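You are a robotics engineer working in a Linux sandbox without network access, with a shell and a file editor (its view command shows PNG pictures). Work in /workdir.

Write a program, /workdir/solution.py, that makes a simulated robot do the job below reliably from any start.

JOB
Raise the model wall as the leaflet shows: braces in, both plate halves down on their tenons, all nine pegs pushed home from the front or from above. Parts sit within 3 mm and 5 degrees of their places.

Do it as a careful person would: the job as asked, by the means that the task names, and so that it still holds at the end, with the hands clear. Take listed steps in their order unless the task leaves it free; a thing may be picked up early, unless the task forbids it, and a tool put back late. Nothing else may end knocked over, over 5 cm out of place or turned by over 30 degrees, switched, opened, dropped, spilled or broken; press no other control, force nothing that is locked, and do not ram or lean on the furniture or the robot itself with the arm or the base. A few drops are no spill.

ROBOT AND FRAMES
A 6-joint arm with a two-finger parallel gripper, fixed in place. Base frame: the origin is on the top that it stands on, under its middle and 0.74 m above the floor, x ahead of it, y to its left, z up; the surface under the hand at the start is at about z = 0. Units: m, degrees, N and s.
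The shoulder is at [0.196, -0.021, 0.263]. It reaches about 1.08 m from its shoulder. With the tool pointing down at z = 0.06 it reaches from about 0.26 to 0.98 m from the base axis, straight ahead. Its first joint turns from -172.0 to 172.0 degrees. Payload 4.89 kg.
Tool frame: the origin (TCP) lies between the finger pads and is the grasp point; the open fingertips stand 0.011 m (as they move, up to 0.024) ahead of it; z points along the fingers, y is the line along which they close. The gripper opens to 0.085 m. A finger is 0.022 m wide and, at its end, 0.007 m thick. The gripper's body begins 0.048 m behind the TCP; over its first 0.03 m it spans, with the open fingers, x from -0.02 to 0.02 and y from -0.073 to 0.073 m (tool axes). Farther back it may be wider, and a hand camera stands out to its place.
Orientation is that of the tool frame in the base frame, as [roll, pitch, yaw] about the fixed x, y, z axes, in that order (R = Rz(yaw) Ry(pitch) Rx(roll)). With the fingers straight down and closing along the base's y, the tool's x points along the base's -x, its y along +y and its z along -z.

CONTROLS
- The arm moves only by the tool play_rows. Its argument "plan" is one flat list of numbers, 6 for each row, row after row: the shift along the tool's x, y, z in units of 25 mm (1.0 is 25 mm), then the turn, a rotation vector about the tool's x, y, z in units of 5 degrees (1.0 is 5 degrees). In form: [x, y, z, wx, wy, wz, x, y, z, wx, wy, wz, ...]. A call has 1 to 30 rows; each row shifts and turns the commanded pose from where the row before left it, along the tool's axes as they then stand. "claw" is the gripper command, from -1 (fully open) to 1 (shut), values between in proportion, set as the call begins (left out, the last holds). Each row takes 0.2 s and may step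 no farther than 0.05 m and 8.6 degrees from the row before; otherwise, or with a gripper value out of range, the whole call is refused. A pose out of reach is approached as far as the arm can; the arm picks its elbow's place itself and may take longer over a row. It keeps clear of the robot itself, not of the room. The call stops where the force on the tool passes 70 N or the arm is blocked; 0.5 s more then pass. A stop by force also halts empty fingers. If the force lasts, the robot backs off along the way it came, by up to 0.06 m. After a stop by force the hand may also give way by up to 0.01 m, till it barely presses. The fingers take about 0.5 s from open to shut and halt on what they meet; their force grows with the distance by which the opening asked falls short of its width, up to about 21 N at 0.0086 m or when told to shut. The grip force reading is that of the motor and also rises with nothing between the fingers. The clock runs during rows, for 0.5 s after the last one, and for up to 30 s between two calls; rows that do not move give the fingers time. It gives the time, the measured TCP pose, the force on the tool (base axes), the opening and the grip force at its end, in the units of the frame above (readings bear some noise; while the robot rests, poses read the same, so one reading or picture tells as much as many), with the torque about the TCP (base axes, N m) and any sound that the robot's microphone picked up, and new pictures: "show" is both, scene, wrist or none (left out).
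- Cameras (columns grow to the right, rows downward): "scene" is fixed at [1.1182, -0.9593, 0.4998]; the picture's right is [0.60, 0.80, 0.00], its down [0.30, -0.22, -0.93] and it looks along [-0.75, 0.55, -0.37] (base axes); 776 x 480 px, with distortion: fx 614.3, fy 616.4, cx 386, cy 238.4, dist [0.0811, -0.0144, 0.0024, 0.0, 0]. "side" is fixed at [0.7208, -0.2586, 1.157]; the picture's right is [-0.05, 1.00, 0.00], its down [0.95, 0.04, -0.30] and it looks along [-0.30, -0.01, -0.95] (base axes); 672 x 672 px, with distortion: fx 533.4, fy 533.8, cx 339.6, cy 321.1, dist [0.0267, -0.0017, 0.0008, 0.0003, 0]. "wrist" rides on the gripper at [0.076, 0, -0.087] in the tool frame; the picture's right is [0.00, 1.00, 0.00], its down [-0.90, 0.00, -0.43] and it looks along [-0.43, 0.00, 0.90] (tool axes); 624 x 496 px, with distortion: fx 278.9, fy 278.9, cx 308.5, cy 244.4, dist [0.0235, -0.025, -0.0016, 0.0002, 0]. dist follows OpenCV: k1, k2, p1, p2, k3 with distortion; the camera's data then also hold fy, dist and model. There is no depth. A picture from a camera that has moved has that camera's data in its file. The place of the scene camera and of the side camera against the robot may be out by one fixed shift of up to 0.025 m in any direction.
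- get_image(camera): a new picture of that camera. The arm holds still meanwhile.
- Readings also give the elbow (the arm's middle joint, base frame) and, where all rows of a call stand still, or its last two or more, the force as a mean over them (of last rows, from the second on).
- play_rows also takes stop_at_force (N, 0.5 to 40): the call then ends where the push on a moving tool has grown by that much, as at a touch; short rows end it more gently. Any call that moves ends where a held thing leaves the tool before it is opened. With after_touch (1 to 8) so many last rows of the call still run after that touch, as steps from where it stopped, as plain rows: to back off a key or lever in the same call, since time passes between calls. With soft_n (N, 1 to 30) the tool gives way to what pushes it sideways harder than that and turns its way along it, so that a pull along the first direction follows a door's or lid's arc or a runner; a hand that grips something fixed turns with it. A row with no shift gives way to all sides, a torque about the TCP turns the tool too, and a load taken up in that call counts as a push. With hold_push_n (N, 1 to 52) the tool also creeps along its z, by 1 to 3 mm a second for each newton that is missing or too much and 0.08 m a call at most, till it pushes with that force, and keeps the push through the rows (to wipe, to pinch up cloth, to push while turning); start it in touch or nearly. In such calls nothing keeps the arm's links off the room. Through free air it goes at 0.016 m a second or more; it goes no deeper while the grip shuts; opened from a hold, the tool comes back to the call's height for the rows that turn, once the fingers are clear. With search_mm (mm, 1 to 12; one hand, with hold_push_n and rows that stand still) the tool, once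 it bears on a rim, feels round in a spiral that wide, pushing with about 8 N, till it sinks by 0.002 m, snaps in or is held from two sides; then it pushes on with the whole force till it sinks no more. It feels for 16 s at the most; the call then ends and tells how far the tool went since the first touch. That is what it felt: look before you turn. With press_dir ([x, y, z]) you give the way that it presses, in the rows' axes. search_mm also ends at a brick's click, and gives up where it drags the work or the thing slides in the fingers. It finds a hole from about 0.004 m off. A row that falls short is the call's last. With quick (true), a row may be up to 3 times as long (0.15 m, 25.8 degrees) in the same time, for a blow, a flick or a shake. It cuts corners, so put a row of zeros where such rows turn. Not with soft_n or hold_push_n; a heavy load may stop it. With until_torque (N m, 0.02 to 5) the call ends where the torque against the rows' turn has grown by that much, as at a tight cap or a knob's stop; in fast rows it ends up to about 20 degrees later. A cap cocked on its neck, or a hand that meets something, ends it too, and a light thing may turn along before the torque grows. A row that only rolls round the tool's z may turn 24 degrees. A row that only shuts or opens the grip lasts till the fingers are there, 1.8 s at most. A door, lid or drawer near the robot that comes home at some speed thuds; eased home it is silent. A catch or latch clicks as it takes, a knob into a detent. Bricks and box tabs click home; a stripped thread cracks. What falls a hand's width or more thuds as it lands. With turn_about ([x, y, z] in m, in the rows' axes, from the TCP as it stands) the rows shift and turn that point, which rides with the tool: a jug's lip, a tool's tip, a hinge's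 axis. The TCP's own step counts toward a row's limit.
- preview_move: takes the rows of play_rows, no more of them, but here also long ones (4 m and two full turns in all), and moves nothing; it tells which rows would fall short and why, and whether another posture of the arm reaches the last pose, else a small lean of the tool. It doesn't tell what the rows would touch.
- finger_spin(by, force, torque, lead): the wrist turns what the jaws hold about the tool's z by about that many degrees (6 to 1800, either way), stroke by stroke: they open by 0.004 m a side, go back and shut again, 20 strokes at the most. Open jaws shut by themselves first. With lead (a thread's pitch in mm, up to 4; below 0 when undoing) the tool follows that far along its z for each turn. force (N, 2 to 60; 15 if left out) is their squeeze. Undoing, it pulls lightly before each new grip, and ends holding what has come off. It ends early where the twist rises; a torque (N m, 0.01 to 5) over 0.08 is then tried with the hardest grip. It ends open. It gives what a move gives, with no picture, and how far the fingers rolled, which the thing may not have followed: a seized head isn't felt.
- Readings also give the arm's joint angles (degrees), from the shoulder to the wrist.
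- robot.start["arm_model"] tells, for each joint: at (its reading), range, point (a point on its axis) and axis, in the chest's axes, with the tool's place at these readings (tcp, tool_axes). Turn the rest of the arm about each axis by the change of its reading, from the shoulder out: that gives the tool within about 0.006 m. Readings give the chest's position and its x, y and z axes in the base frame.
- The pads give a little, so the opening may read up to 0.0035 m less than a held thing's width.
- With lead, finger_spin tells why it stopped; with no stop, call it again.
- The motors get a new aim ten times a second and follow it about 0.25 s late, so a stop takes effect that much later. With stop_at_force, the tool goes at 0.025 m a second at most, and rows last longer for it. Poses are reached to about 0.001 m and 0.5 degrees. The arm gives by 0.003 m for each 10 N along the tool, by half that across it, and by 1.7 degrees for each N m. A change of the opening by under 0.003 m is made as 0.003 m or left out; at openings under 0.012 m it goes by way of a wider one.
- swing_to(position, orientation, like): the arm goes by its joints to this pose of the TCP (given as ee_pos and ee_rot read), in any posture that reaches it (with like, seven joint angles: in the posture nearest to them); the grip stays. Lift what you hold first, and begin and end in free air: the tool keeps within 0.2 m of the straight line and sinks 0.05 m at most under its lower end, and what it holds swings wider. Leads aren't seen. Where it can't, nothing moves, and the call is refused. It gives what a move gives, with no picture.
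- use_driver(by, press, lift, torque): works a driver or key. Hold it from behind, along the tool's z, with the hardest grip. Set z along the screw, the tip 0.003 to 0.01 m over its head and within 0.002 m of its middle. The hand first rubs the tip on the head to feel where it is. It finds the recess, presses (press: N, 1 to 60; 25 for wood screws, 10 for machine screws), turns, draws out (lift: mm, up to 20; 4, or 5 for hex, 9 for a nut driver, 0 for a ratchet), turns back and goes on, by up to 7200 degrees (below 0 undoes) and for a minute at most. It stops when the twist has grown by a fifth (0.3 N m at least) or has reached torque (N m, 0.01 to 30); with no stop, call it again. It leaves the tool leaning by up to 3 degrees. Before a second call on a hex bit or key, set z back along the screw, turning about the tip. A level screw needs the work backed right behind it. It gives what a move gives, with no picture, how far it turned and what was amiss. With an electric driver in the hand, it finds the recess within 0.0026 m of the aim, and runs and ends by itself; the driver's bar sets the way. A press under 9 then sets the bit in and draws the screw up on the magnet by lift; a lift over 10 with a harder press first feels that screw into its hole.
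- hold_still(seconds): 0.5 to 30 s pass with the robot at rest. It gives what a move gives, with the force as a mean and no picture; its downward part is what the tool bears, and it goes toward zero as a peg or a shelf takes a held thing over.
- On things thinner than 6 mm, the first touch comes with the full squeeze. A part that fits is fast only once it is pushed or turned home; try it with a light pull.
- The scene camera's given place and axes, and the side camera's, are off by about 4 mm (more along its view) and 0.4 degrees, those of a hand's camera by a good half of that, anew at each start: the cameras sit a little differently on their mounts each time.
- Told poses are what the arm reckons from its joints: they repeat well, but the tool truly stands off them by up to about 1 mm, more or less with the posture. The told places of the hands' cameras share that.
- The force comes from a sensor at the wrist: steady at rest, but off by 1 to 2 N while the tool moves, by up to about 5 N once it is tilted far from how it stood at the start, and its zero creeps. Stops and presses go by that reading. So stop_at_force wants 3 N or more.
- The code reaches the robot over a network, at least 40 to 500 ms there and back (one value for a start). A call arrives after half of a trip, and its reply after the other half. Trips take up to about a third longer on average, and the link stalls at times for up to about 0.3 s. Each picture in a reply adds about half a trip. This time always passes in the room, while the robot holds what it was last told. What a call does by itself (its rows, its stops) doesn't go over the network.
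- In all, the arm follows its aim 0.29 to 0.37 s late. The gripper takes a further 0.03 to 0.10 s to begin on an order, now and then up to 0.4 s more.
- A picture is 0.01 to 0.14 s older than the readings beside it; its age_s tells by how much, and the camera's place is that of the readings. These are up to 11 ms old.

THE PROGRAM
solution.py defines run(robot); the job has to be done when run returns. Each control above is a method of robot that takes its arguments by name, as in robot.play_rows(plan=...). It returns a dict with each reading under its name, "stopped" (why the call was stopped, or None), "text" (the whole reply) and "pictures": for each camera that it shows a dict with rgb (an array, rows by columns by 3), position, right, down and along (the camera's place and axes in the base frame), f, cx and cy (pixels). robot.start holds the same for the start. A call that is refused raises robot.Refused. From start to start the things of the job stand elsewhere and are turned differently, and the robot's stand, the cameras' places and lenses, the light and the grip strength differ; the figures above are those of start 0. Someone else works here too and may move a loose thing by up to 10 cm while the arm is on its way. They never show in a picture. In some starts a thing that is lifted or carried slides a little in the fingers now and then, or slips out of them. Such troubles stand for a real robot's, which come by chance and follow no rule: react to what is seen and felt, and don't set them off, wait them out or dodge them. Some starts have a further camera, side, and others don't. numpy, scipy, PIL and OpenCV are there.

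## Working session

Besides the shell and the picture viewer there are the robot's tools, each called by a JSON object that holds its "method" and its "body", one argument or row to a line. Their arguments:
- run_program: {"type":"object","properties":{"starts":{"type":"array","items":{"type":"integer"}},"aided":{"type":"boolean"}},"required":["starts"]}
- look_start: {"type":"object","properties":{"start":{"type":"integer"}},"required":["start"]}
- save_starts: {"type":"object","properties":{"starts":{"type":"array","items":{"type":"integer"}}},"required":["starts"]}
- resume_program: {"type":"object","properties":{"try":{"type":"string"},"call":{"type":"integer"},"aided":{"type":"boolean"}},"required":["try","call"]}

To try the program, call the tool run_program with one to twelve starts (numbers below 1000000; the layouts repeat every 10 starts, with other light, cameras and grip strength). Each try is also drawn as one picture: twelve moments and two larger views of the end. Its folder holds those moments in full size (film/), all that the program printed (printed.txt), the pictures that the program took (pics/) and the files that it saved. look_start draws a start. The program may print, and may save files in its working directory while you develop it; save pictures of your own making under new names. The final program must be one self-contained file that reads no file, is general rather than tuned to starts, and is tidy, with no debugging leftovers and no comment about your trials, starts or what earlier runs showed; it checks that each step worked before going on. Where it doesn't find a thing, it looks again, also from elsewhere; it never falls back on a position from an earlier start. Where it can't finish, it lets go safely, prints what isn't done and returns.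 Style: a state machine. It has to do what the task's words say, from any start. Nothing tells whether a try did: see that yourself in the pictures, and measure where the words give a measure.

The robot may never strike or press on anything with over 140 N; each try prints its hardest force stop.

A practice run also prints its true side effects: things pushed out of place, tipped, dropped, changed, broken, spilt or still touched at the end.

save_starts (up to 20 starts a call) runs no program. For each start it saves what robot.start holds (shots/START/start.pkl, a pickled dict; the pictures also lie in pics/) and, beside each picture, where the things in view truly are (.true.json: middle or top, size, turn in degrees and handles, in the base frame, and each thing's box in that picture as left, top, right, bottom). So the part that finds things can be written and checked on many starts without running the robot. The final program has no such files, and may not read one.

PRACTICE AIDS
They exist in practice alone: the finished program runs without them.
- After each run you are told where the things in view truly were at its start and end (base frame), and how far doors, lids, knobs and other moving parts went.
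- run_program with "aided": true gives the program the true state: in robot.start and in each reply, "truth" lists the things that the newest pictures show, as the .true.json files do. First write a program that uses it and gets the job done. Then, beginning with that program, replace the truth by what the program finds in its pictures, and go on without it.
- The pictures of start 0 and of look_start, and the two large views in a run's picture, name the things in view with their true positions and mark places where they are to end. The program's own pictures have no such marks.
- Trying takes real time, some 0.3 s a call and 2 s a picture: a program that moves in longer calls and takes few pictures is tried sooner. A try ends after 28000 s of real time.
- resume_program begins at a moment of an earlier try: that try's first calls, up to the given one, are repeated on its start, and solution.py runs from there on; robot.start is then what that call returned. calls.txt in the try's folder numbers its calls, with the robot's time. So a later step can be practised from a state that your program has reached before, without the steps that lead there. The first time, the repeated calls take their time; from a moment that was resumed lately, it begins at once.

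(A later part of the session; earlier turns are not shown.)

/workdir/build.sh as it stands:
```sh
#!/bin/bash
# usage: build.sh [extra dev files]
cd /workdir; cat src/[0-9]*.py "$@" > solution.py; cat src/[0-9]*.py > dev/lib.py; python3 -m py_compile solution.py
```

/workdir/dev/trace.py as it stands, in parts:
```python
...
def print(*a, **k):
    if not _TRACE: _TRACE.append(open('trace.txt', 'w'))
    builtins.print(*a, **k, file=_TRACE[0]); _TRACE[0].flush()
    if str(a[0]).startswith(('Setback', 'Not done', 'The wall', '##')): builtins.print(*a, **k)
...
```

View /workdir/runs/042_start308/film.png

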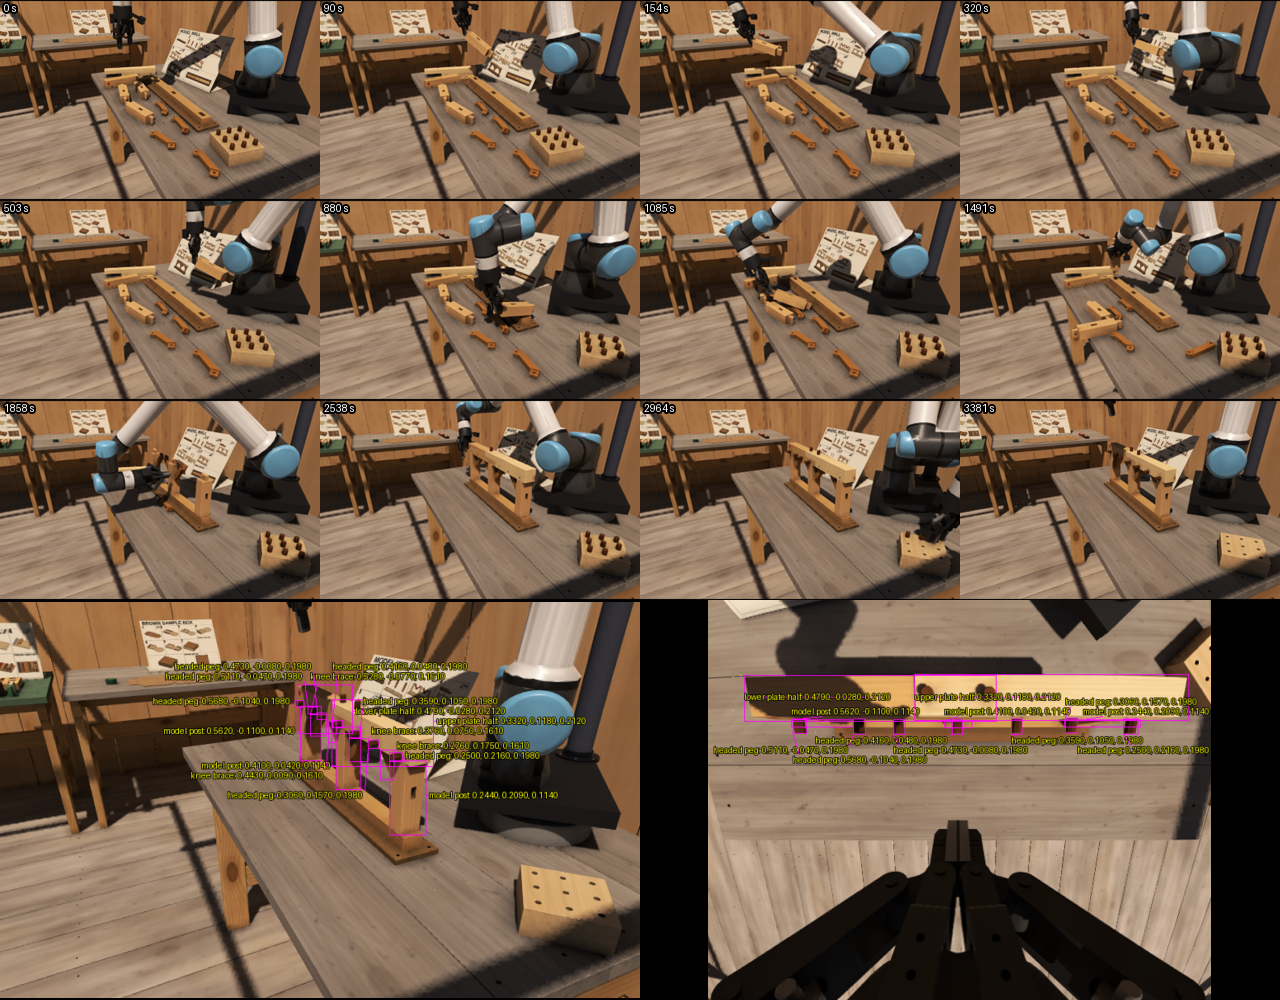

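```bash
cd /workdir; ls runs/042_start308/film; ls runs/042_start308/pics | wc -l; ls runs/042_start308/pics | head -8; python3 - <<'E'
from PIL import Image
import glob
fs=sorted(glob.glob('runs/042_start308/film/*.png'))
ims=[Image.open(f) for f in fs[:8]]
w,h=ims[0].size; print(w,h)
W=Image.new('RGB',(2*w,4*h))
for i,im in enumerate(ims): W.paste(im,((i%2)*w,(i//2)*h))
W.save('/tmp/f308.png')
E
cat dev/mk.sh; ls dev src
```

```text
00_0s.png
01_90s.png
02_154s.png
03_320s.png
04_503s.png
05_880s.png
06_1085s.png
07_1491s.png
08_1858s.png
09_2538s.png
10_2964s.png
11_3381s.png
1016
000_scene.json
000_scene.png
000_side.json
000_side.png
000_wrist.json
000_wrist.png
003_wrist.json
003_wrist.png
640 400
#!/bin/bash
# dev/mk.sh [state.pkl] [extra.py]: traced build
cd /workdir; ./build.sh dev/hooks.py dev/trace.py $2
[ -n "$1" ] && echo "RESUME = '/workdir/$1'" >> solution.py
python3 -c "import solution"
dev:
base.py
drops.py
ed.py
ex1.py
ex2.py
ex3.py
ex4.py
ex5.py
ex6.py
ex7.py
ex8.py
ex9.py
faults.py
fit1.pkl
fit2.pkl
fit3.pkl
fit3flat.pkl
fit3round.pkl
geo.py
hooks.py
layouts.pkl
lib.py
lib_old.py
m1.py
m2.py
m3.py
m4.py
m5.py
meas.py
mk.sh
mont.py
probe.py
self.pkl
selff.pkl
showfit.py
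surveyonly.py
t1.py
t10.py
t11.py
t12.py
t13.py
t14.py
t15.py
t16.py
t17.py
t18.py
t19.py
t2.py
t20.py
t21.py
t22.py
t23.py
t24.py
t3.py
t30.py
t4.py
t44.py
t5.py
t54.py
t55.py
t6.py
t60.py
t61.py
t62.py
t63.py
t64.py
t65.py
t66.py
t67.py
t68.py
t7.py
t8.py
t9.py
tr.sh
trace.py
util.py
views.py
zoom.py

src:
10_geometry.py
20_shapes.py
30_hand.py
40_vision.py
45_finder.py
50_kinematics.py
60_room.py
65_plan.py
70_arm.py
80_bench.py
90_builder.py
```

View /tmp/f308.png

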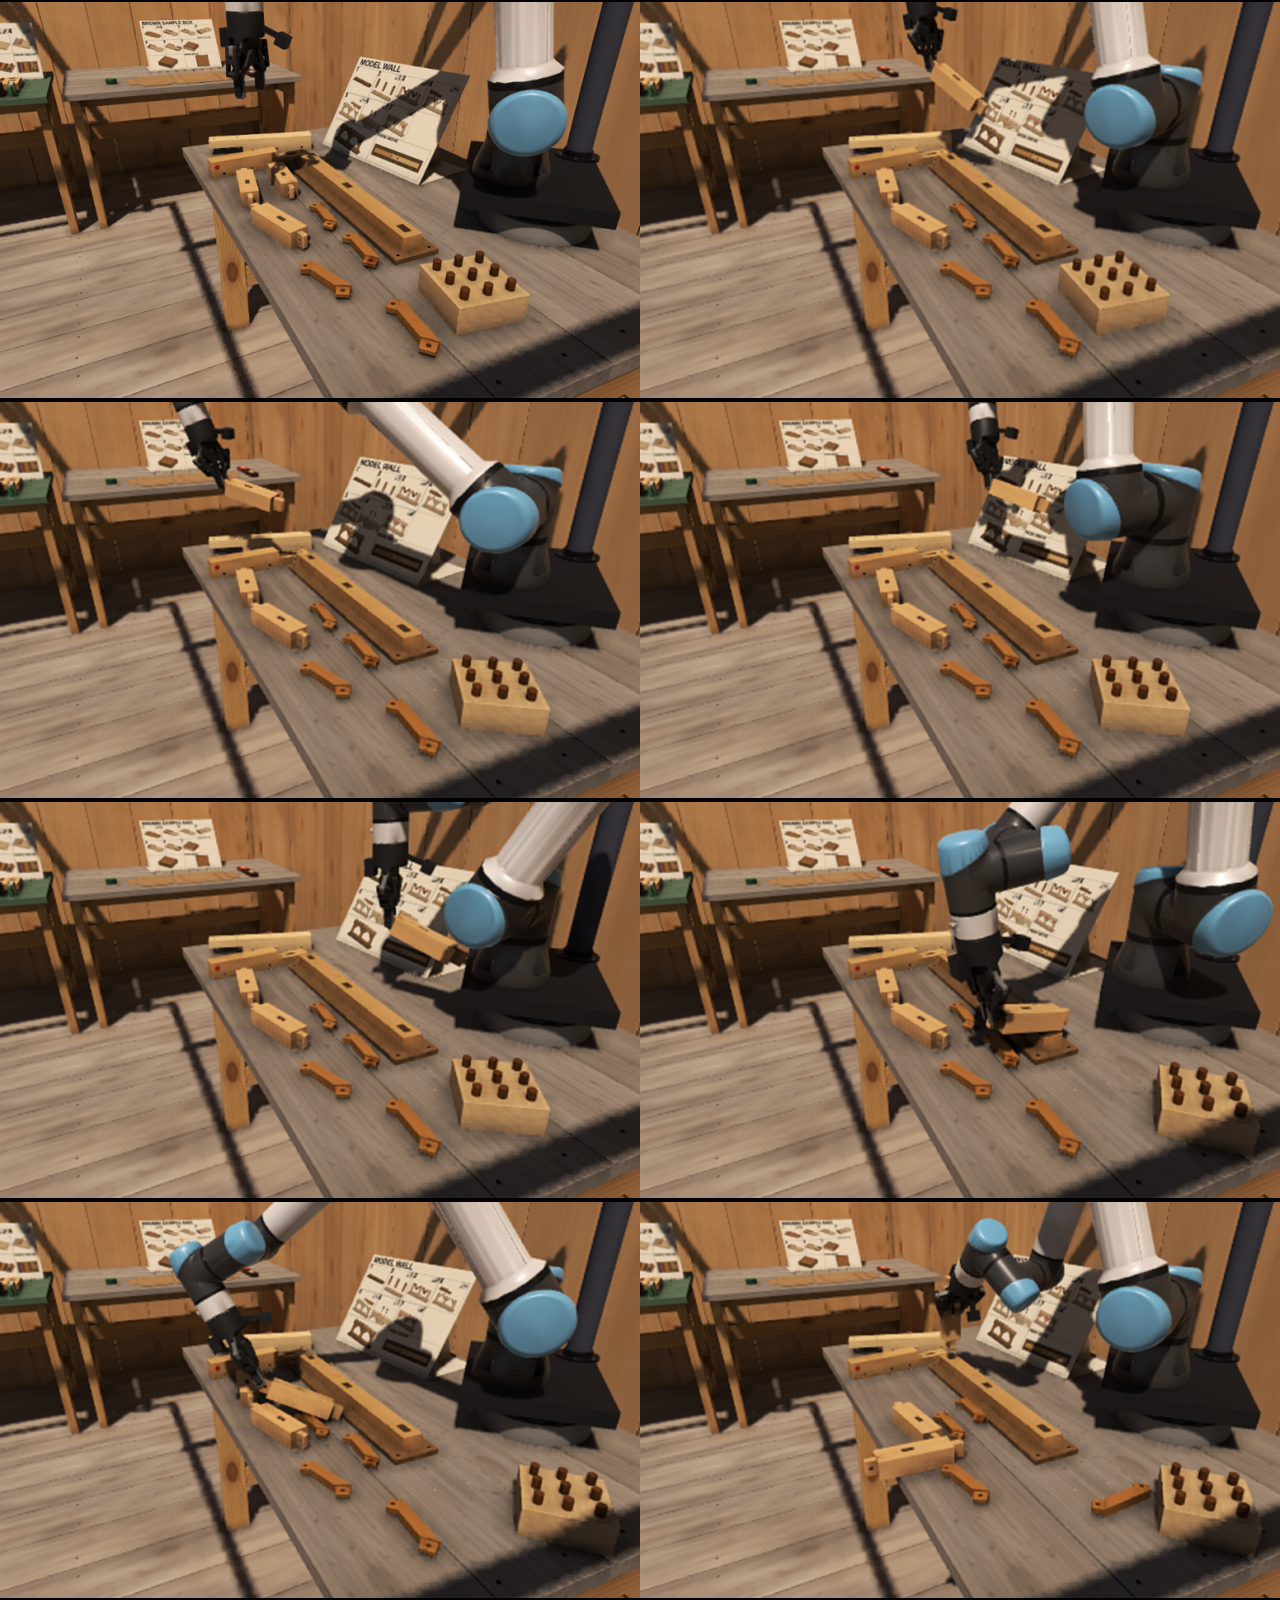

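```bash
cd /workdir
wc -l src/*.py; cat src/70_arm.py
```

```text
    99 src/10_geometry.py
   196 src/20_shapes.py
    43 src/30_hand.py
   275 src/40_vision.py
   172 src/45_finder.py
    74 src/50_kinematics.py
   177 src/60_room.py
   382 src/65_plan.py
   112 src/70_arm.py
   290 src/80_bench.py
   469 src/90_builder.py
  2289 total

# ---------------------------------------------------------------- the arm

class Trouble(Exception):
    """A step didn't go as planned."""


class Slipped(Trouble):
    """What the hand held has left it."""


class Amiss(Trouble):
    """What has been built doesn't look as it should."""


class Arm:
    """Moves the tool through poses, and keeps what the robot last told."""

    def __init__(self, robot):
        self.robot = robot
        self.kinematics = Kinematics(robot.start)
        self.read(robot.start)
        self.aim = self.tool
        self.camera = HandCamera(inverse(self.tool) @ camera_pose(robot.start["pictures"]["wrist"]))

    def read(self, reply):
        self.reply = reply
        self.tool = pose(reply["ee_pos"], Rotation.from_euler("xyz", reply["ee_rot"], degrees=True).as_matrix())
        self.force, self.opening = np.array(reply["ft_force"]), reply["grip_width"]

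    def rows(self, poses):
        steps = [inverse(A) @ B for A, B in zip([self.aim] + poses, poses)]
        return [float(v) for step in steps for v in np.append(step[:3, 3] / 0.025, rotvec(step) / DEG / 5)]

    def can_follow(self, poses):
        """Asks the robot whether it would get through these poses."""
        some = poses[::-1][::1 + (len(poses) - 1) // 30][::-1]
        try:
            return not self.robot.preview_move(plan=self.rows(some)).get("would fall short")
        except self.robot.Refused:
            return False

    def play(self, poses, rest=0, **options):
        """Runs through the poses; returns why the robot stopped short, if it did."""
        poses = list(poses)
        poses += [poses[-1] if poses else self.aim] * rest
        for first in range(0, len(poses), 30):
            chunk, last = poses[first:first + 30], first + 30 >= len(poses)
            self.read(self.robot.play_rows(plan=self.rows(chunk), **{k: v for k, v in options.items() if last or k != "show"}))
            warnings = (words for words in ("out of reach", "leant on something") if words in self.reply["text"])
            stopped = self.reply["stopped"] or next(warnings, None)
            if stopped:
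                self.aim = self.tool if "now the measured one" in stopped else self.nearest([self.aim] + chunk)
                if "left the tool" in stopped:
                    raise Slipped("the part slipped out of the fingers")
                return stopped
            self.aim = chunk[-1]
        return None

    def nearest(self, poses):
        """The pose on a path that the tool has got to."""
        fine = [T for A, B in zip(poses, poses[1:]) for T in [A] + line(A, B, 0.3 * MM, 0.2)]
        best = min(fine, key=lambda T: np.dot(apart(T, self.tool), (1, 0.002)))
        return best if np.dot(apart(best, self.tool), (1, 0.002)) < 0.01 else self.tool

    def grip(self, opening):
        """Sets the fingers to an opening; 0 is the hardest grip."""
        claw = np.interp(opening, (0, 7.9 * MM, 47.2 * MM, 71.9 * MM, FULL_OPENING), (1, 0.8, -0.1, -0.7, -1))
        self.play([], rest=6, claw=float(claw))

    def picture(self):
        return View(self.robot.get_image(camera="wrist")["pictures"]["wrist"], self.camera, self.tool, self.opening)

    def move(self, poses, **options):
        """A move through free air that ends at rest. The commanded pose drifts, so it is taken anew from the readings."""
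        way = [self.aim, *poses]
        stopped = self.play(poses, rest=2, **options)
        if stopped:
            reached = np.argmin([apart(T, self.tool)[0] for T in way])
            self.play(path([self.aim] + way[max(reached - 2, 0):reached][::-1], 0.01), rest=1)
            raise Trouble(stopped)
        self.aim = pose((self.aim[:3, 3] + self.tool[:3, 3]) / 2, self.aim[:3, :3] @ spin(0.3 * rotvec(inverse(self.aim) @ self.tool)))

    def look(self, poses=()):
        """Ends such a move with a picture of the hand's camera."""
        self.move(poses, show="wrist")
        return View(self.reply["pictures"]["wrist"], self.camera, self.tool, self.opening)

    def settle(self, goal, points, way):
        """Brings points that ride with the tool to where the goal has them, closely in all but the given direction."""
        for allowed in (0.45, 0.5, 0.6, 0.8, np.inf):
            self.move(line(self.aim, goal, 0.012, 4))
            misses = np.cross(apply(self.tool, points) - apply(goal, points), way)
            if np.linalg.norm(misses, axis=1).max() < allowed * MM and apart(self.tool, goal)[1] < allowed:
                break
            # The arm ignores very small steps, so it comes again from farther off.
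            self.play([moved(self.aim, -2 * MM * way) @ turn(EX, 0.5)], rest=1)

    def feed(self, way, distance, force, course=None):
        """Advances step by step till the tool has gone the distance or pushes with this force.

        It goes straight, unless a course gives the pose for each distance along the way.
        """
        start, origin, free = self.aim, self.tool[:3, 3], self.force
        ahead = 0.0
        while ahead < distance + force * 0.4 * MM + 2 * MM:
            left = distance - (self.tool[:3, 3] - origin) @ way
            if left < 0.5 * MM or (free - self.force) @ way > force or np.linalg.norm(self.force - free) > force + 15:
                break
            ahead += np.clip(left, 1 * MM, 2.5 * MM)
            if self.play([course(ahead) if course else moved(start, ahead * way)], rest=1):
                break
```

```bash
cd /workdir; sed -n 1,330p src/90_builder.py
```

```text
# ---------------------------------------------------------------- the job, as a state machine

HOVER = 0.06
FEED_FORCE = {POST: 9, BRACE: 6, LOWER: 9, UPPER: 9, PEG: 11}
BIAS = {BRACE: 0.6 * EZ, UPPER: 0.7 * EX}  # A post's mortise rises as the post gives way; the laps must miss each other (mm).
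PRESS_FORCES = (14, 28, 48)  # If none of these gets a part home, it is drawn out and set again.
GENTLE_PULL = 12  # Less than lets a part slide between the pads (N).
SEATED = 1.8 * MM  # A part that lacks no more than this is home.
NUDGES = [(0, 0), (0, 0), (0, 1), (1, 0), (-1, 0), (0, -1), (1, 1), (-1, 1), (1, -1), (-1, -1), (0, 2), (2, 0), (-2, 0), (0, -2)]
MOST_FAILURES, MOST_SETBACKS, MOST_INSPECTIONS = 12, 50, 5
MOST_SECONDS = 7200


class Builder:
    """Each state is a method that does one step, checks it, and returns the next state."""

    def __init__(self, robot):
        self.bench = Bench(robot)
        self.arm, self.room = self.bench.arm, self.bench.room
        self.steps = leaflet()
        self.places = [place for step in self.steps for place in step]
        self.place, self.job, self.trouble = self.places[0], None, None
        self.spot = None  # Where a part was last known to be.
        self.origin = None  # The pose in which the held part lay.
        self.views = []
        self.way_out = []  # The poses that take a held part back into free air.
        self.misses, self.presses, self.refusals = collections.Counter(), collections.Counter(), collections.Counter()
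        self.setbacks = self.inspections = self.lost = 0
        self.chance = np.random.default_rng(0)
        self.inspected = self.squared = False

    def run(self):
        state = self.survey
        while state:
            state = self.step(state)

    def step(self, state):
        try:
            return state()
        except Exception as trouble:  # Whatever it is, the hand still has to let go safely.
            print(f"Setback in {state.__name__}: {trouble}")
            self.trouble, self.setbacks = trouble, self.setbacks + 1
            self.place.failures += not isinstance(trouble, Slipped)
            if state == self.finish:
                return self.report
            return self.recover if self.setbacks < MOST_SETBACKS else self.finish

    @property
    def planner(self):
        return Planner(self.room, self.bench.wall, self.misses)

    @property
    def way(self):
        return self.bench.sill.pose[:3, :3] @ self.place.way

    def lacking(self, T):
        """How far a part at this pose is from being home, at its worst joint."""
        tips = apply(inverse(self.place.seat), self.place.tips)
        return ((apply(self.bench.seat(self.place), tips) - apply(T, tips)) @ self.way).max()

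    def stations(self):
        return self.place.stations(self.bench.seat(self.place) @ inverse(self.room.held.pose), self.bench.sill.pose)

    def drawn(self):
        """The tool's pose with the held part drawn straight out of its joint."""
        aim, place = self.arm.aim, self.place
        return moved(aim, -(place.travel + place.CLEAR - self.lacking(self.room.held.at(aim))) * self.way)

    # ---- the usual round

    def survey(self):
        self.bench.survey(0.58 - 0.05 * (self.setbacks % 3))
        return self.search

    def choose(self):
        """Picks the next place of the leaflet's first unfinished step, and the part for it."""
        step = next((step for step in self.steps if not all(place.home for place in step)), [])
        todo = sorted((place for place in step if not place.home and place.failures < MOST_FAILURES), key=lambda place: place.failures // 3)
        if not todo or self.arm.reply["t"] > MOST_SECONDS:
            return self.finish if self.inspected or self.inspections >= MOST_INSPECTIONS else self.inspect
        self.place = place = next((place for place in todo if place.part), todo[0])
        self.job, self.spot, self.inspected = None, None, False
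        if place.part and place.shape is not BRACE and self.presses[place] < len(PRESS_FORCES):
            return self.press
        if place.shape is PEG and place.way[2] and not self.squared:
            return self.square
        self.job = self.planner.best(place, [place.part]) if place.part else self.plan([p for p in todo if not p.part])
        if not self.job:
            return self.shove
        self.place = self.job.place
        self.place.failures += self.job.berth is not None
        return self.sight_tenons if place.shape in PLATES and self.job.berth is None and not place.part else self.approach

    def plan(self, todo):
        """The first that can be done: a part as the kit offers it, a stray peg back to its block, any part, a part laid anew."""
        planner, place, bench = self.planner, todo[0], self.bench
        parts = list(filter(planner.uncovered, bench.loose(place.shape)))
        strays = [part for part in parts if part not in bench.stocked]

        def jobs():
            if place.shape is POST:
                yield planner.first(todo, parts)
            if place.shape is PEG:
                yield planner.best(place, [part for part in parts if part not in strays])
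                yield from (planner.restocking(place, part, bench.free_holes()) for part in strays)
            yield planner.best(place, parts)
            yield from (planner.restaging(place, part) for part in strays)

        return next(filter(None, jobs()), None)

    def sight_tenons(self):
        """Measures from above the tenons that the plate will hide. A brace whose tenon would miss has to be set again."""
        bench, place = self.bench, self.place
        views = bench.wall_views(*[(place.tips.mean(0), 0.2, slant - EZ, -EY) for slant in (0.4 * EY, -0.1 * EY)])
        bench.fit_wall(views, place)
        bench.fit_hosts(views, place)
        for host in place.hosts:
            bench.remember(host.part)
        for host, tip in zip(place.hosts, place.tips):
            if host.shape is BRACE and host.failures < 3:
                brace, post = (apply(bench.built[p.part] @ inverse(p.seat), tip) - tip for p in (host, host.hosts[0]))
                host.home = -brace @ host.way < 3.5 * MM and abs(brace[1] - post[1]) < 2.2 * MM
        return self.approach if all(host.home for host in place.hosts) else self.choose

    def square(self):
        """Pinches the lap, so that the plate halves come into line and their holes meet."""
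        arm, tool = self.arm, self.planner.pinching()
        self.squared = True
        if tool is not None:
            arm.grip(LAP_OPENING)
            self.bench.travel(tool @ shift(z=-HOVER))
            if arm.play(line(arm.aim, tool, 5 * MM), rest=1, stop_at_force=6) and apart(arm.tool, tool)[0] > 4 * MM:
                raise Trouble("the fingers met something")
            arm.grip(0)
            self.squared = arm.opening < (2 * HALF_DEPTH + 1.5) * MM
            self.withdraw()
        if not self.squared:
            raise Trouble("the plate halves don't come into line")
        return self.choose

    def approach(self):
        """Goes over the part and looks whether it still lies there."""
        bench, part, grip = self.bench, self.job.part, self.job.grip
        self.spot = part.centre
        self.arm.grip(self.job.opening)
        views = [bench.travel(part.pose @ grip.taking @ shift(z=-HOVER))]
        whole = bench.loose(BLOCK)[0] if part in bench.stocked else part
        if part is self.place.part:
            if not self.gauge(views, [0]):
                raise Amiss(f"{self.place.name} isn't where it was left")
        elif not bench.still_there(whole, views):
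            self.job = None
            bench.forget(whole)
            raise Trouble("the part has been moved")
        return self.grasp

    def grasp(self):
        """Closes on the part. A lying peg is so low that the fingertips first feel for what it lies on."""
        arm, job, part = self.arm, self.job, self.job.part
        goal = part.pose @ job.grip.taking
        lying = part.shape is PEG and part not in self.bench.stocked and part is not self.place.part
        stopped = arm.play(line(arm.aim, moved(goal, 3 * MM * lying * EZ), 5 * MM), rest=1, stop_at_force=6)
        if stopped and (inverse(arm.tool) @ goal)[2, 3] > (6 if lying else 2) * MM:
            raise Trouble("the fingers met something")
        if lying:
            arm.feed(-EZ, 9 * MM, 3)
            advance = fingertip(job.grip.width) - fingertip(arm.opening)  # The fingertips go forward as they close.
            arm.play([moved(arm.tool, -advance * arm.tool[2, 2] * EZ)], rest=1)
        short = (inverse(arm.tool) @ goal)[:3, 3] * (not lying)
        arm.grip(0)
        if abs(arm.opening - job.grip.width) > 3.5 * MM:
            if part.shape is PEG and part is not self.place.part:
                self.bench.forget(part)
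            raise Trouble("the fingers didn't close on the part")
        self.origin = part.pose @ inverse(job.symmetry)
        part.pose, part.held, self.room.held = shift(short[0], 0, short[2]) @ inverse(job.symmetry @ job.grip.pose), True, part
        self.bench.stocked = [peg for peg in self.bench.stocked if peg is not part]
        if part is not self.place.part:
            return self.lift
        self.place.part, self.place.home, self.origin = None, False, None
        self.place.failures += 1
        del self.bench.built[part], self.presses[self.place]
        return self.draw_out

    def lift(self):
        arm = self.arm
        self.way_out = [moved(arm.aim, HOVER * EZ)]
        if arm.play(line(arm.aim, self.way_out[0], 5 * MM), rest=1, stop_at_force=25):
            raise Trouble("the part doesn't come free")
        self.way_out = []
        self.bench.fit_load(arm.picture())
        return self.carry if self.job.berth is None else self.set_down if self.job.hole is None else self.restock

    def draw_out(self):
        """Pulls a part that sits badly out of its joint, to set it anew."""
        arm = self.arm
        self.way_out = [self.drawn()] + self.stations()[::-1]
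        if arm.play(line(arm.aim, self.way_out[0], 4 * MM), rest=1, stop_at_force=GENTLE_PULL):
            raise Trouble("the part sticks in its joint")
        self.bench.fit_load(arm.picture())
        if arm.play(path(self.way_out, 5 * MM), rest=1, stop_at_force=GENTLE_PULL):
            raise Trouble("the part doesn't come free")
        self.way_out = []
        return self.carry

    def carry(self):
        """Brings the part to where its joint is in sight."""
        tool = self.bench.wall @ self.place.seat @ inverse(self.room.held.pose)
        self.views = [self.bench.travel(self.place.stations(tool, self.bench.wall)[0])]
        self.bench.fit_load(self.views[0])
        self.bench.fit_joint(self.views, self.place)
        self.refusals.clear()
        return self.present

    def present(self):
        """Goes on towards the joint's mouth and measures again."""
        stops = [self.arm.aim] + self.stations()
        if self.room.clearance(stops[-1], self.arm.opening, self.room.held) < 0:
            raise Trouble("the part can't be set as it is held")
        self.way_out = stops[::-1]
        self.views.append(self.arm.look(path(stops, 6 * MM)))
        self.bench.fit_load(self.views[-1])
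        self.bench.fit_joint(self.views, self.place)
        return self.insert

    def insert(self):
        """Feeds the part in with a light push. After a refusal it is nudged aside or, for a peg that got in part way, aslant."""
        arm, place, part, wall = self.arm, self.place, self.room.held, self.bench.sill.pose
        across = np.delete(np.eye(3), np.abs(place.way).argmax(), 0) @ wall[:3, :3].T
        aside, aslant = (np.array(NUDGES[self.refusals[inside]]) @ across for inside in (False, True))
        seat = moved(self.bench.seat(place), (1.2 * aside + wall[:3, :3] @ BIAS.get(place.shape, np.zeros(3))) * MM)
        lean = np.cross(self.way, 3.5 * wall[:3, :3] @ place.draw + 2.5 * aslant)
        mouth = place.mouth(seat @ inverse(part.pose), wall)

        def course(ahead):
            """The slant is given up once the peg's tip is through the tenon."""
            share = np.clip((34 * MM - ahead) / (10 * MM), 0, 1)
            return about(seat[:3, 3], lean, share * min(np.linalg.norm(lean), 5.5)) @ moved(mouth, ahead * self.way)

        self.way_out = [mouth] + self.stations()[::-1]
        arm.settle(course(0), apply(part.pose @ inverse(place.seat), place.tips), self.way)
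        drift = arm.aim @ inverse(course(0))
        arm.feed(self.way, self.lacking(part.at(arm.tool)) + 6 * MM, FEED_FORCE[place.shape], lambda ahead: drift @ course(ahead))
        with contextlib.suppress(Trouble):  # The joint may hide most of the part by now.
            self.bench.fit_load(arm.picture())
        lacking = self.lacking(part.at(arm.tool))
        if lacking < (min(8 + 1.5 * self.refusals[True], 16) if place.shape is PEG else 3) * MM:
            return self.release
        self.refusals[place.shape is PEG and lacking < 30 * MM] += 1
        if max(self.refusals.values()) == len(NUDGES):
            raise Trouble(f"{place.name} doesn't go in")
        return self.back_out

    def back_out(self):
        """Draws the part out of its joint, for another go."""
        arm = self.arm
        self.views[1:] = [arm.look(path([arm.aim, self.drawn(), self.stations()[-1]], 4 * MM))]
        self.bench.fit_load(self.views[-1])
        self.bench.fit_joint(self.views, self.place)
        return self.insert

    def release(self):
        arm, part = self.arm, self.room.held
        beyond = 0 if part.shape is PEG else max(-self.lacking(part.at(arm.tool)), 0)
        arm.play([moved(arm.tool, -beyond * self.way)], rest=1)
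        self.enter(part)
        self.views = [self.withdraw(part)]
        return self.check

    def enter(self, part):
        """Counts the held part to the wall."""
        place = self.place
        part.pose, part.held, self.room.held = part.at(self.arm.tool), False, None
        place.part, self.bench.built[part] = part, place.seat
        if place.shape is PEG:
            spun = axes(place.seat[:3, 2], self.bench.sill.pose[:3, :3].T @ part.pose[:3, 0])
            self.bench.built[part] = pose(place.seat[:3, 3], spun)

    def withdraw(self, part=None):
        """Opens as wide as there is room for, backs off (aslant, if the arm can't go straight) and takes a picture."""
        arm = self.arm
        others = [thing for thing in self.room.things if thing is not part]
        roomy = [room for room in JAW_ROOMS if self.room.hand_gap(arm.tool, arm.opening + room, others) > 1 * MM]
        arm.grip(arm.opening + max(roomy, default=min(JAW_ROOMS)))
        for distance, slant in itertools.product((0.05, 0.03), (0, 25, -25, 50, -50)):
            poses = line(arm.aim, arm.aim @ pose(-distance * leaning(EZ, EX, slant)), 0.01)
            if (not slant or self.room.clearance(poses[-1], arm.opening) > 0) and arm.can_follow(poses):
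                return arm.look(poses)
        return arm.look()

    def gauge(self, views, guesses):
        """Measures how deep the place's part sits, starting from what it may lack; false if it doesn't show."""
        place, part, bench = self.place, self.place.part, self.bench
        bench.fit_joint(views, place)
        fits = []
        for lacking in guesses:
            part.pose = moved(bench.seat(place) @ inverse(place.seat) @ bench.built[part], -lacking * self.way)
            support = bench.fit_seated(place, views, 2.5) * (self.lacking(part.pose) > -4 * MM)
            expected = place.home and self.lacking(part.pose) < 2 * SEATED
            fits.append((support + 0.15 * (expected and support > 0.5), support, part.pose))
        _, support, part.pose = max(fits, key=lambda fit: fit[0])
        place.home = support > 0.5 and self.lacking(part.pose) < SEATED + 0.5 * MM * place.failures * (place.shape is BRACE)
        if place.home and place.shape is BRACE:
            bench.remember(part)
        return support > 0.5

    def check(self):
        """Sees whether the part just set is there, and home."""
        place = self.place
        views = self.bench.place_views(place) if place.shape in PLATES or self.presses[place] > 1 else self.views
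        if not self.gauge(views, [max(self.lacking(place.part.pose), 0)]) and not self.shows(0):
            raise Amiss(f"{place.name} doesn't show where it belongs")
        self.misses.clear()
        self.spot = None
        return self.choose

    def press(self):
        """Pushes a part home with the shut fingertips, harder each time."""
        arm, place, part = self.arm, self.place, self.place.part
        lacking = max(self.lacking(part.pose), 0)
        top = {PEG: (0, 0, PEG_HEAD), POST: (0, 0, POST_HEIGHT + 21)}.get(place.shape) or (BALANCE[place.shape], 0, PLATE_HEIGHT)
        square = pose(apply(part.pose, np.array(top) * MM), axes(self.way, self.bench.sill.pose[:3, 0]))
        tools = [square @ turn(EZ, roll) @ turn(EY, lean) @ shift(z=-fingertip(0)) for lean in (0, 15, -15) for roll in range(0, 360, 30)]
        costs = [self.planner.difficulty([moved(tool, lacking * self.way), moved(tool, -0.04 * self.way)], 0, part)
                 + apart(tool, arm.tool)[1] / 200 + 40 * (1 - tool[:3, 2] @ self.way) for tool in tools]
        if min(costs) == np.inf:
            raise Trouble(f"{place.name} can't be reached")
        tool, force = tools[np.argmin(costs)], PRESS_FORCES[self.presses[place]]
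        self.presses[place] += 1
```

```bash
cd /workdir; sed -n 331,760p src/90_builder.py
```

```text
        arm.grip(0)
        self.bench.travel(moved(tool, -0.01 * self.way))
        arm.feed(self.way, 0.01 + lacking + 0.02, force)
        part.pose = moved(part.pose, np.clip((arm.tool[:3, 3] - tool[:3, 3]) @ self.way, 0, lacking) * self.way)
        self.views = [arm.look(line(arm.aim, moved(tool, -0.03 * self.way), 0.006))]
        return self.check

    def inspect(self):
        """Looks from the side at each part that no later part locks in, and forgets those that are gone."""
        self.inspections += self.trouble is None
        for place in self.places[::-1]:
            if place.part and not any(place in other.hosts and other.part for other in self.places):
                self.place = place
                if not any(self.shows(aside) for aside in (0, 0.5, -0.5)):
                    self.spot = apply(self.bench.wall @ place.seat, place.shape.centre)
                    self.bench.forget(place.part)
                    place.part, place.home = None, False
        self.inspected = True
        return self.search

    def shows(self, aside):
        try:
            return self.gauge(self.bench.place_views(self.place, aside), np.arange(0, 0.75 * self.place.travel, 8 * MM))
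        except Amiss:
            return False

    # ---- when something has gone wrong

    def recover(self):
        """Gets the hand clear, then goes on with whatever is in doubt. A held part that doesn't come away is let go where it is."""
        arm, part = self.arm, self.room.held
        if self.bench.wall is None:
            return self.survey
        if self.job:
            self.misses[self.job.grip] += 0.4 if isinstance(self.trouble, Slipped) else 2
        self.squared &= isinstance(self.trouble, Slipped)
        gaps = [apart(T, arm.tool)[0] for T in self.way_out]
        way_out, self.way_out = self.way_out[np.argmin(gaps or [0]):], []
        arm.play([arm.tool], rest=2)
        holding = part and arm.opening > self.job.grip.width / 2
        if holding and not arm.play(path([arm.aim] + way_out, 5 * MM), rest=1, stop_at_force=GENTLE_PULL):
            self.job.berth = self.job.hole = None
            return self.set_down
        doubtful = isinstance(self.trouble, Amiss) or holding
        if part:
            self.spot = apply(arm.tool, part.centre)
            if np.linalg.norm(self.spot - apply(self.bench.wall @ self.place.seat, part.shape.centre)) < self.place.travel + 10 * MM:
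                self.enter(part)
                doubtful = True
            else:
                self.bench.forget(part)
        if holding or self.room.clearance(arm.tool, arm.opening) < 0.01:
            self.withdraw()
        return self.inspect if doubtful else self.search

    def set_down(self):
        """Lays the held part on the bench, to be found and taken anew."""
        arm, part = self.arm, self.room.held
        berths = itertools.chain([self.job.berth, self.origin], self.planner.berths(part))
        tools = (berth @ inverse(part.pose) for berth in berths if berth is not None)
        goals = (moved(tool, HOVER * EZ) for tool in tools if self.room.clearance(tool, arm.opening + min(JAW_ROOMS)) > 0)
        route = next(filter(None, map(self.bench.route, itertools.islice(goals, 12))), None)
        if route is None:
            raise Trouble("there is nowhere to lay the part")
        arm.move(route)
        arm.feed(-EZ, HOVER, 4)
        self.spot = apply(arm.tool, part.centre)
        self.bench.forget(part)
        self.withdraw()
        return self.inspect if isinstance(self.trouble, Amiss) else self.search

    def restock(self):
        """Stands the held peg in the block, where it can be taken like the others."""
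        arm, bench, peg, block = self.arm, self.bench, self.room.held, self.bench.loose(BLOCK)[0]
        berth, hole = (inverse(block.pose) @ T for T in (self.job.berth, self.job.hole))
        view = bench.travel(moved(self.job.berth @ inverse(peg.pose), 0.045 * EZ))
        bench.fit_load(view)
        if not bench.still_there(block, [view]):
            raise Trouble("the block has been moved")
        goal = block.pose @ berth @ inverse(peg.pose)
        self.way_out = [arm.aim]
        arm.settle(moved(goal, (STOCK_DEPTH + 3 * MM) * EZ), apply(peg.pose, -PEG_SHANK * MM * EZ)[None], -EZ)
        arm.feed(-EZ, STOCK_DEPTH + 3 * MM, 4)
        if arm.tool[2, 3] - goal[2, 3] > 6 * MM:
            raise Trouble("the peg doesn't go into the block")
        peg.pose, peg.held, self.room.held = block.pose @ hole, False, None
        bench.stocked.append(peg)
        self.withdraw(peg)
        return self.choose

    def shove(self):
        """Pushes a part that can't be taken as it lies into the open. If that can't be done either, it is looked for anew."""
        arm, bench, place = self.arm, self.bench, self.place
        strays = [part for part in bench.loose(place.shape) if part not in bench.stocked]
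        shove = next(filter(None, (self.planner.shoving(place, part, self.chance) for part in strays)), None)
        if shove is None:
            for part in strays:
                self.spot = part.centre
                bench.forget(part)
            raise (Trouble if strays else Amiss)(f"no part for {place.name} can be taken")
        place.failures += 1
        self.spot = shove.part.centre
        arm.grip(0)
        bench.travel(shove.tool @ shift(z=-HOVER))
        if not arm.play(line(arm.aim, shove.tool, 5 * MM), rest=1, stop_at_force=6):
            arm.play(line(arm.aim, moved(shove.tool, shove.stroke), 5 * MM), rest=1, stop_at_force=15)
            self.spot = self.spot + arm.tool[:3, 3] - shove.tool[:3, 3]
        behind = moved(arm.aim, -3 * MM * unit(shove.stroke))
        bench.forget(shove.part)
        arm.move(path([arm.aim, behind, behind @ shift(z=-HOVER)], 0.01))
        return self.search

    def search(self):
        """Looks for what is missing; all over the bench only once for each loss, unless no work can go on without it."""
        bench = self.bench
        self.trouble = None
        thorough = len(bench.missing()) > self.lost or not bench.loose(self.place.shape)
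        bench.search(self.spot, self.chance.uniform(0, 360) if thorough else None)
        self.spot, self.lost = None, len(bench.missing())
        return self.choose

    # ---- the end

    def finish(self):
        """Lets go of anything held and takes the hand clear."""
        if self.room.held:
            self.set_down()
        if self.bench.wall is not None:
            self.bench.wall_views(((0, -0.05, 0.1), 0.42, -EZ, -EY))
        return self.report

    def report(self):
        undone = [place.name for place in self.places if not place.home]
        print("Not done: " + ", ".join(undone) if undone else "The wall is raised and pegged.")
        return None


def run(robot):
    Builder(robot).run()
```

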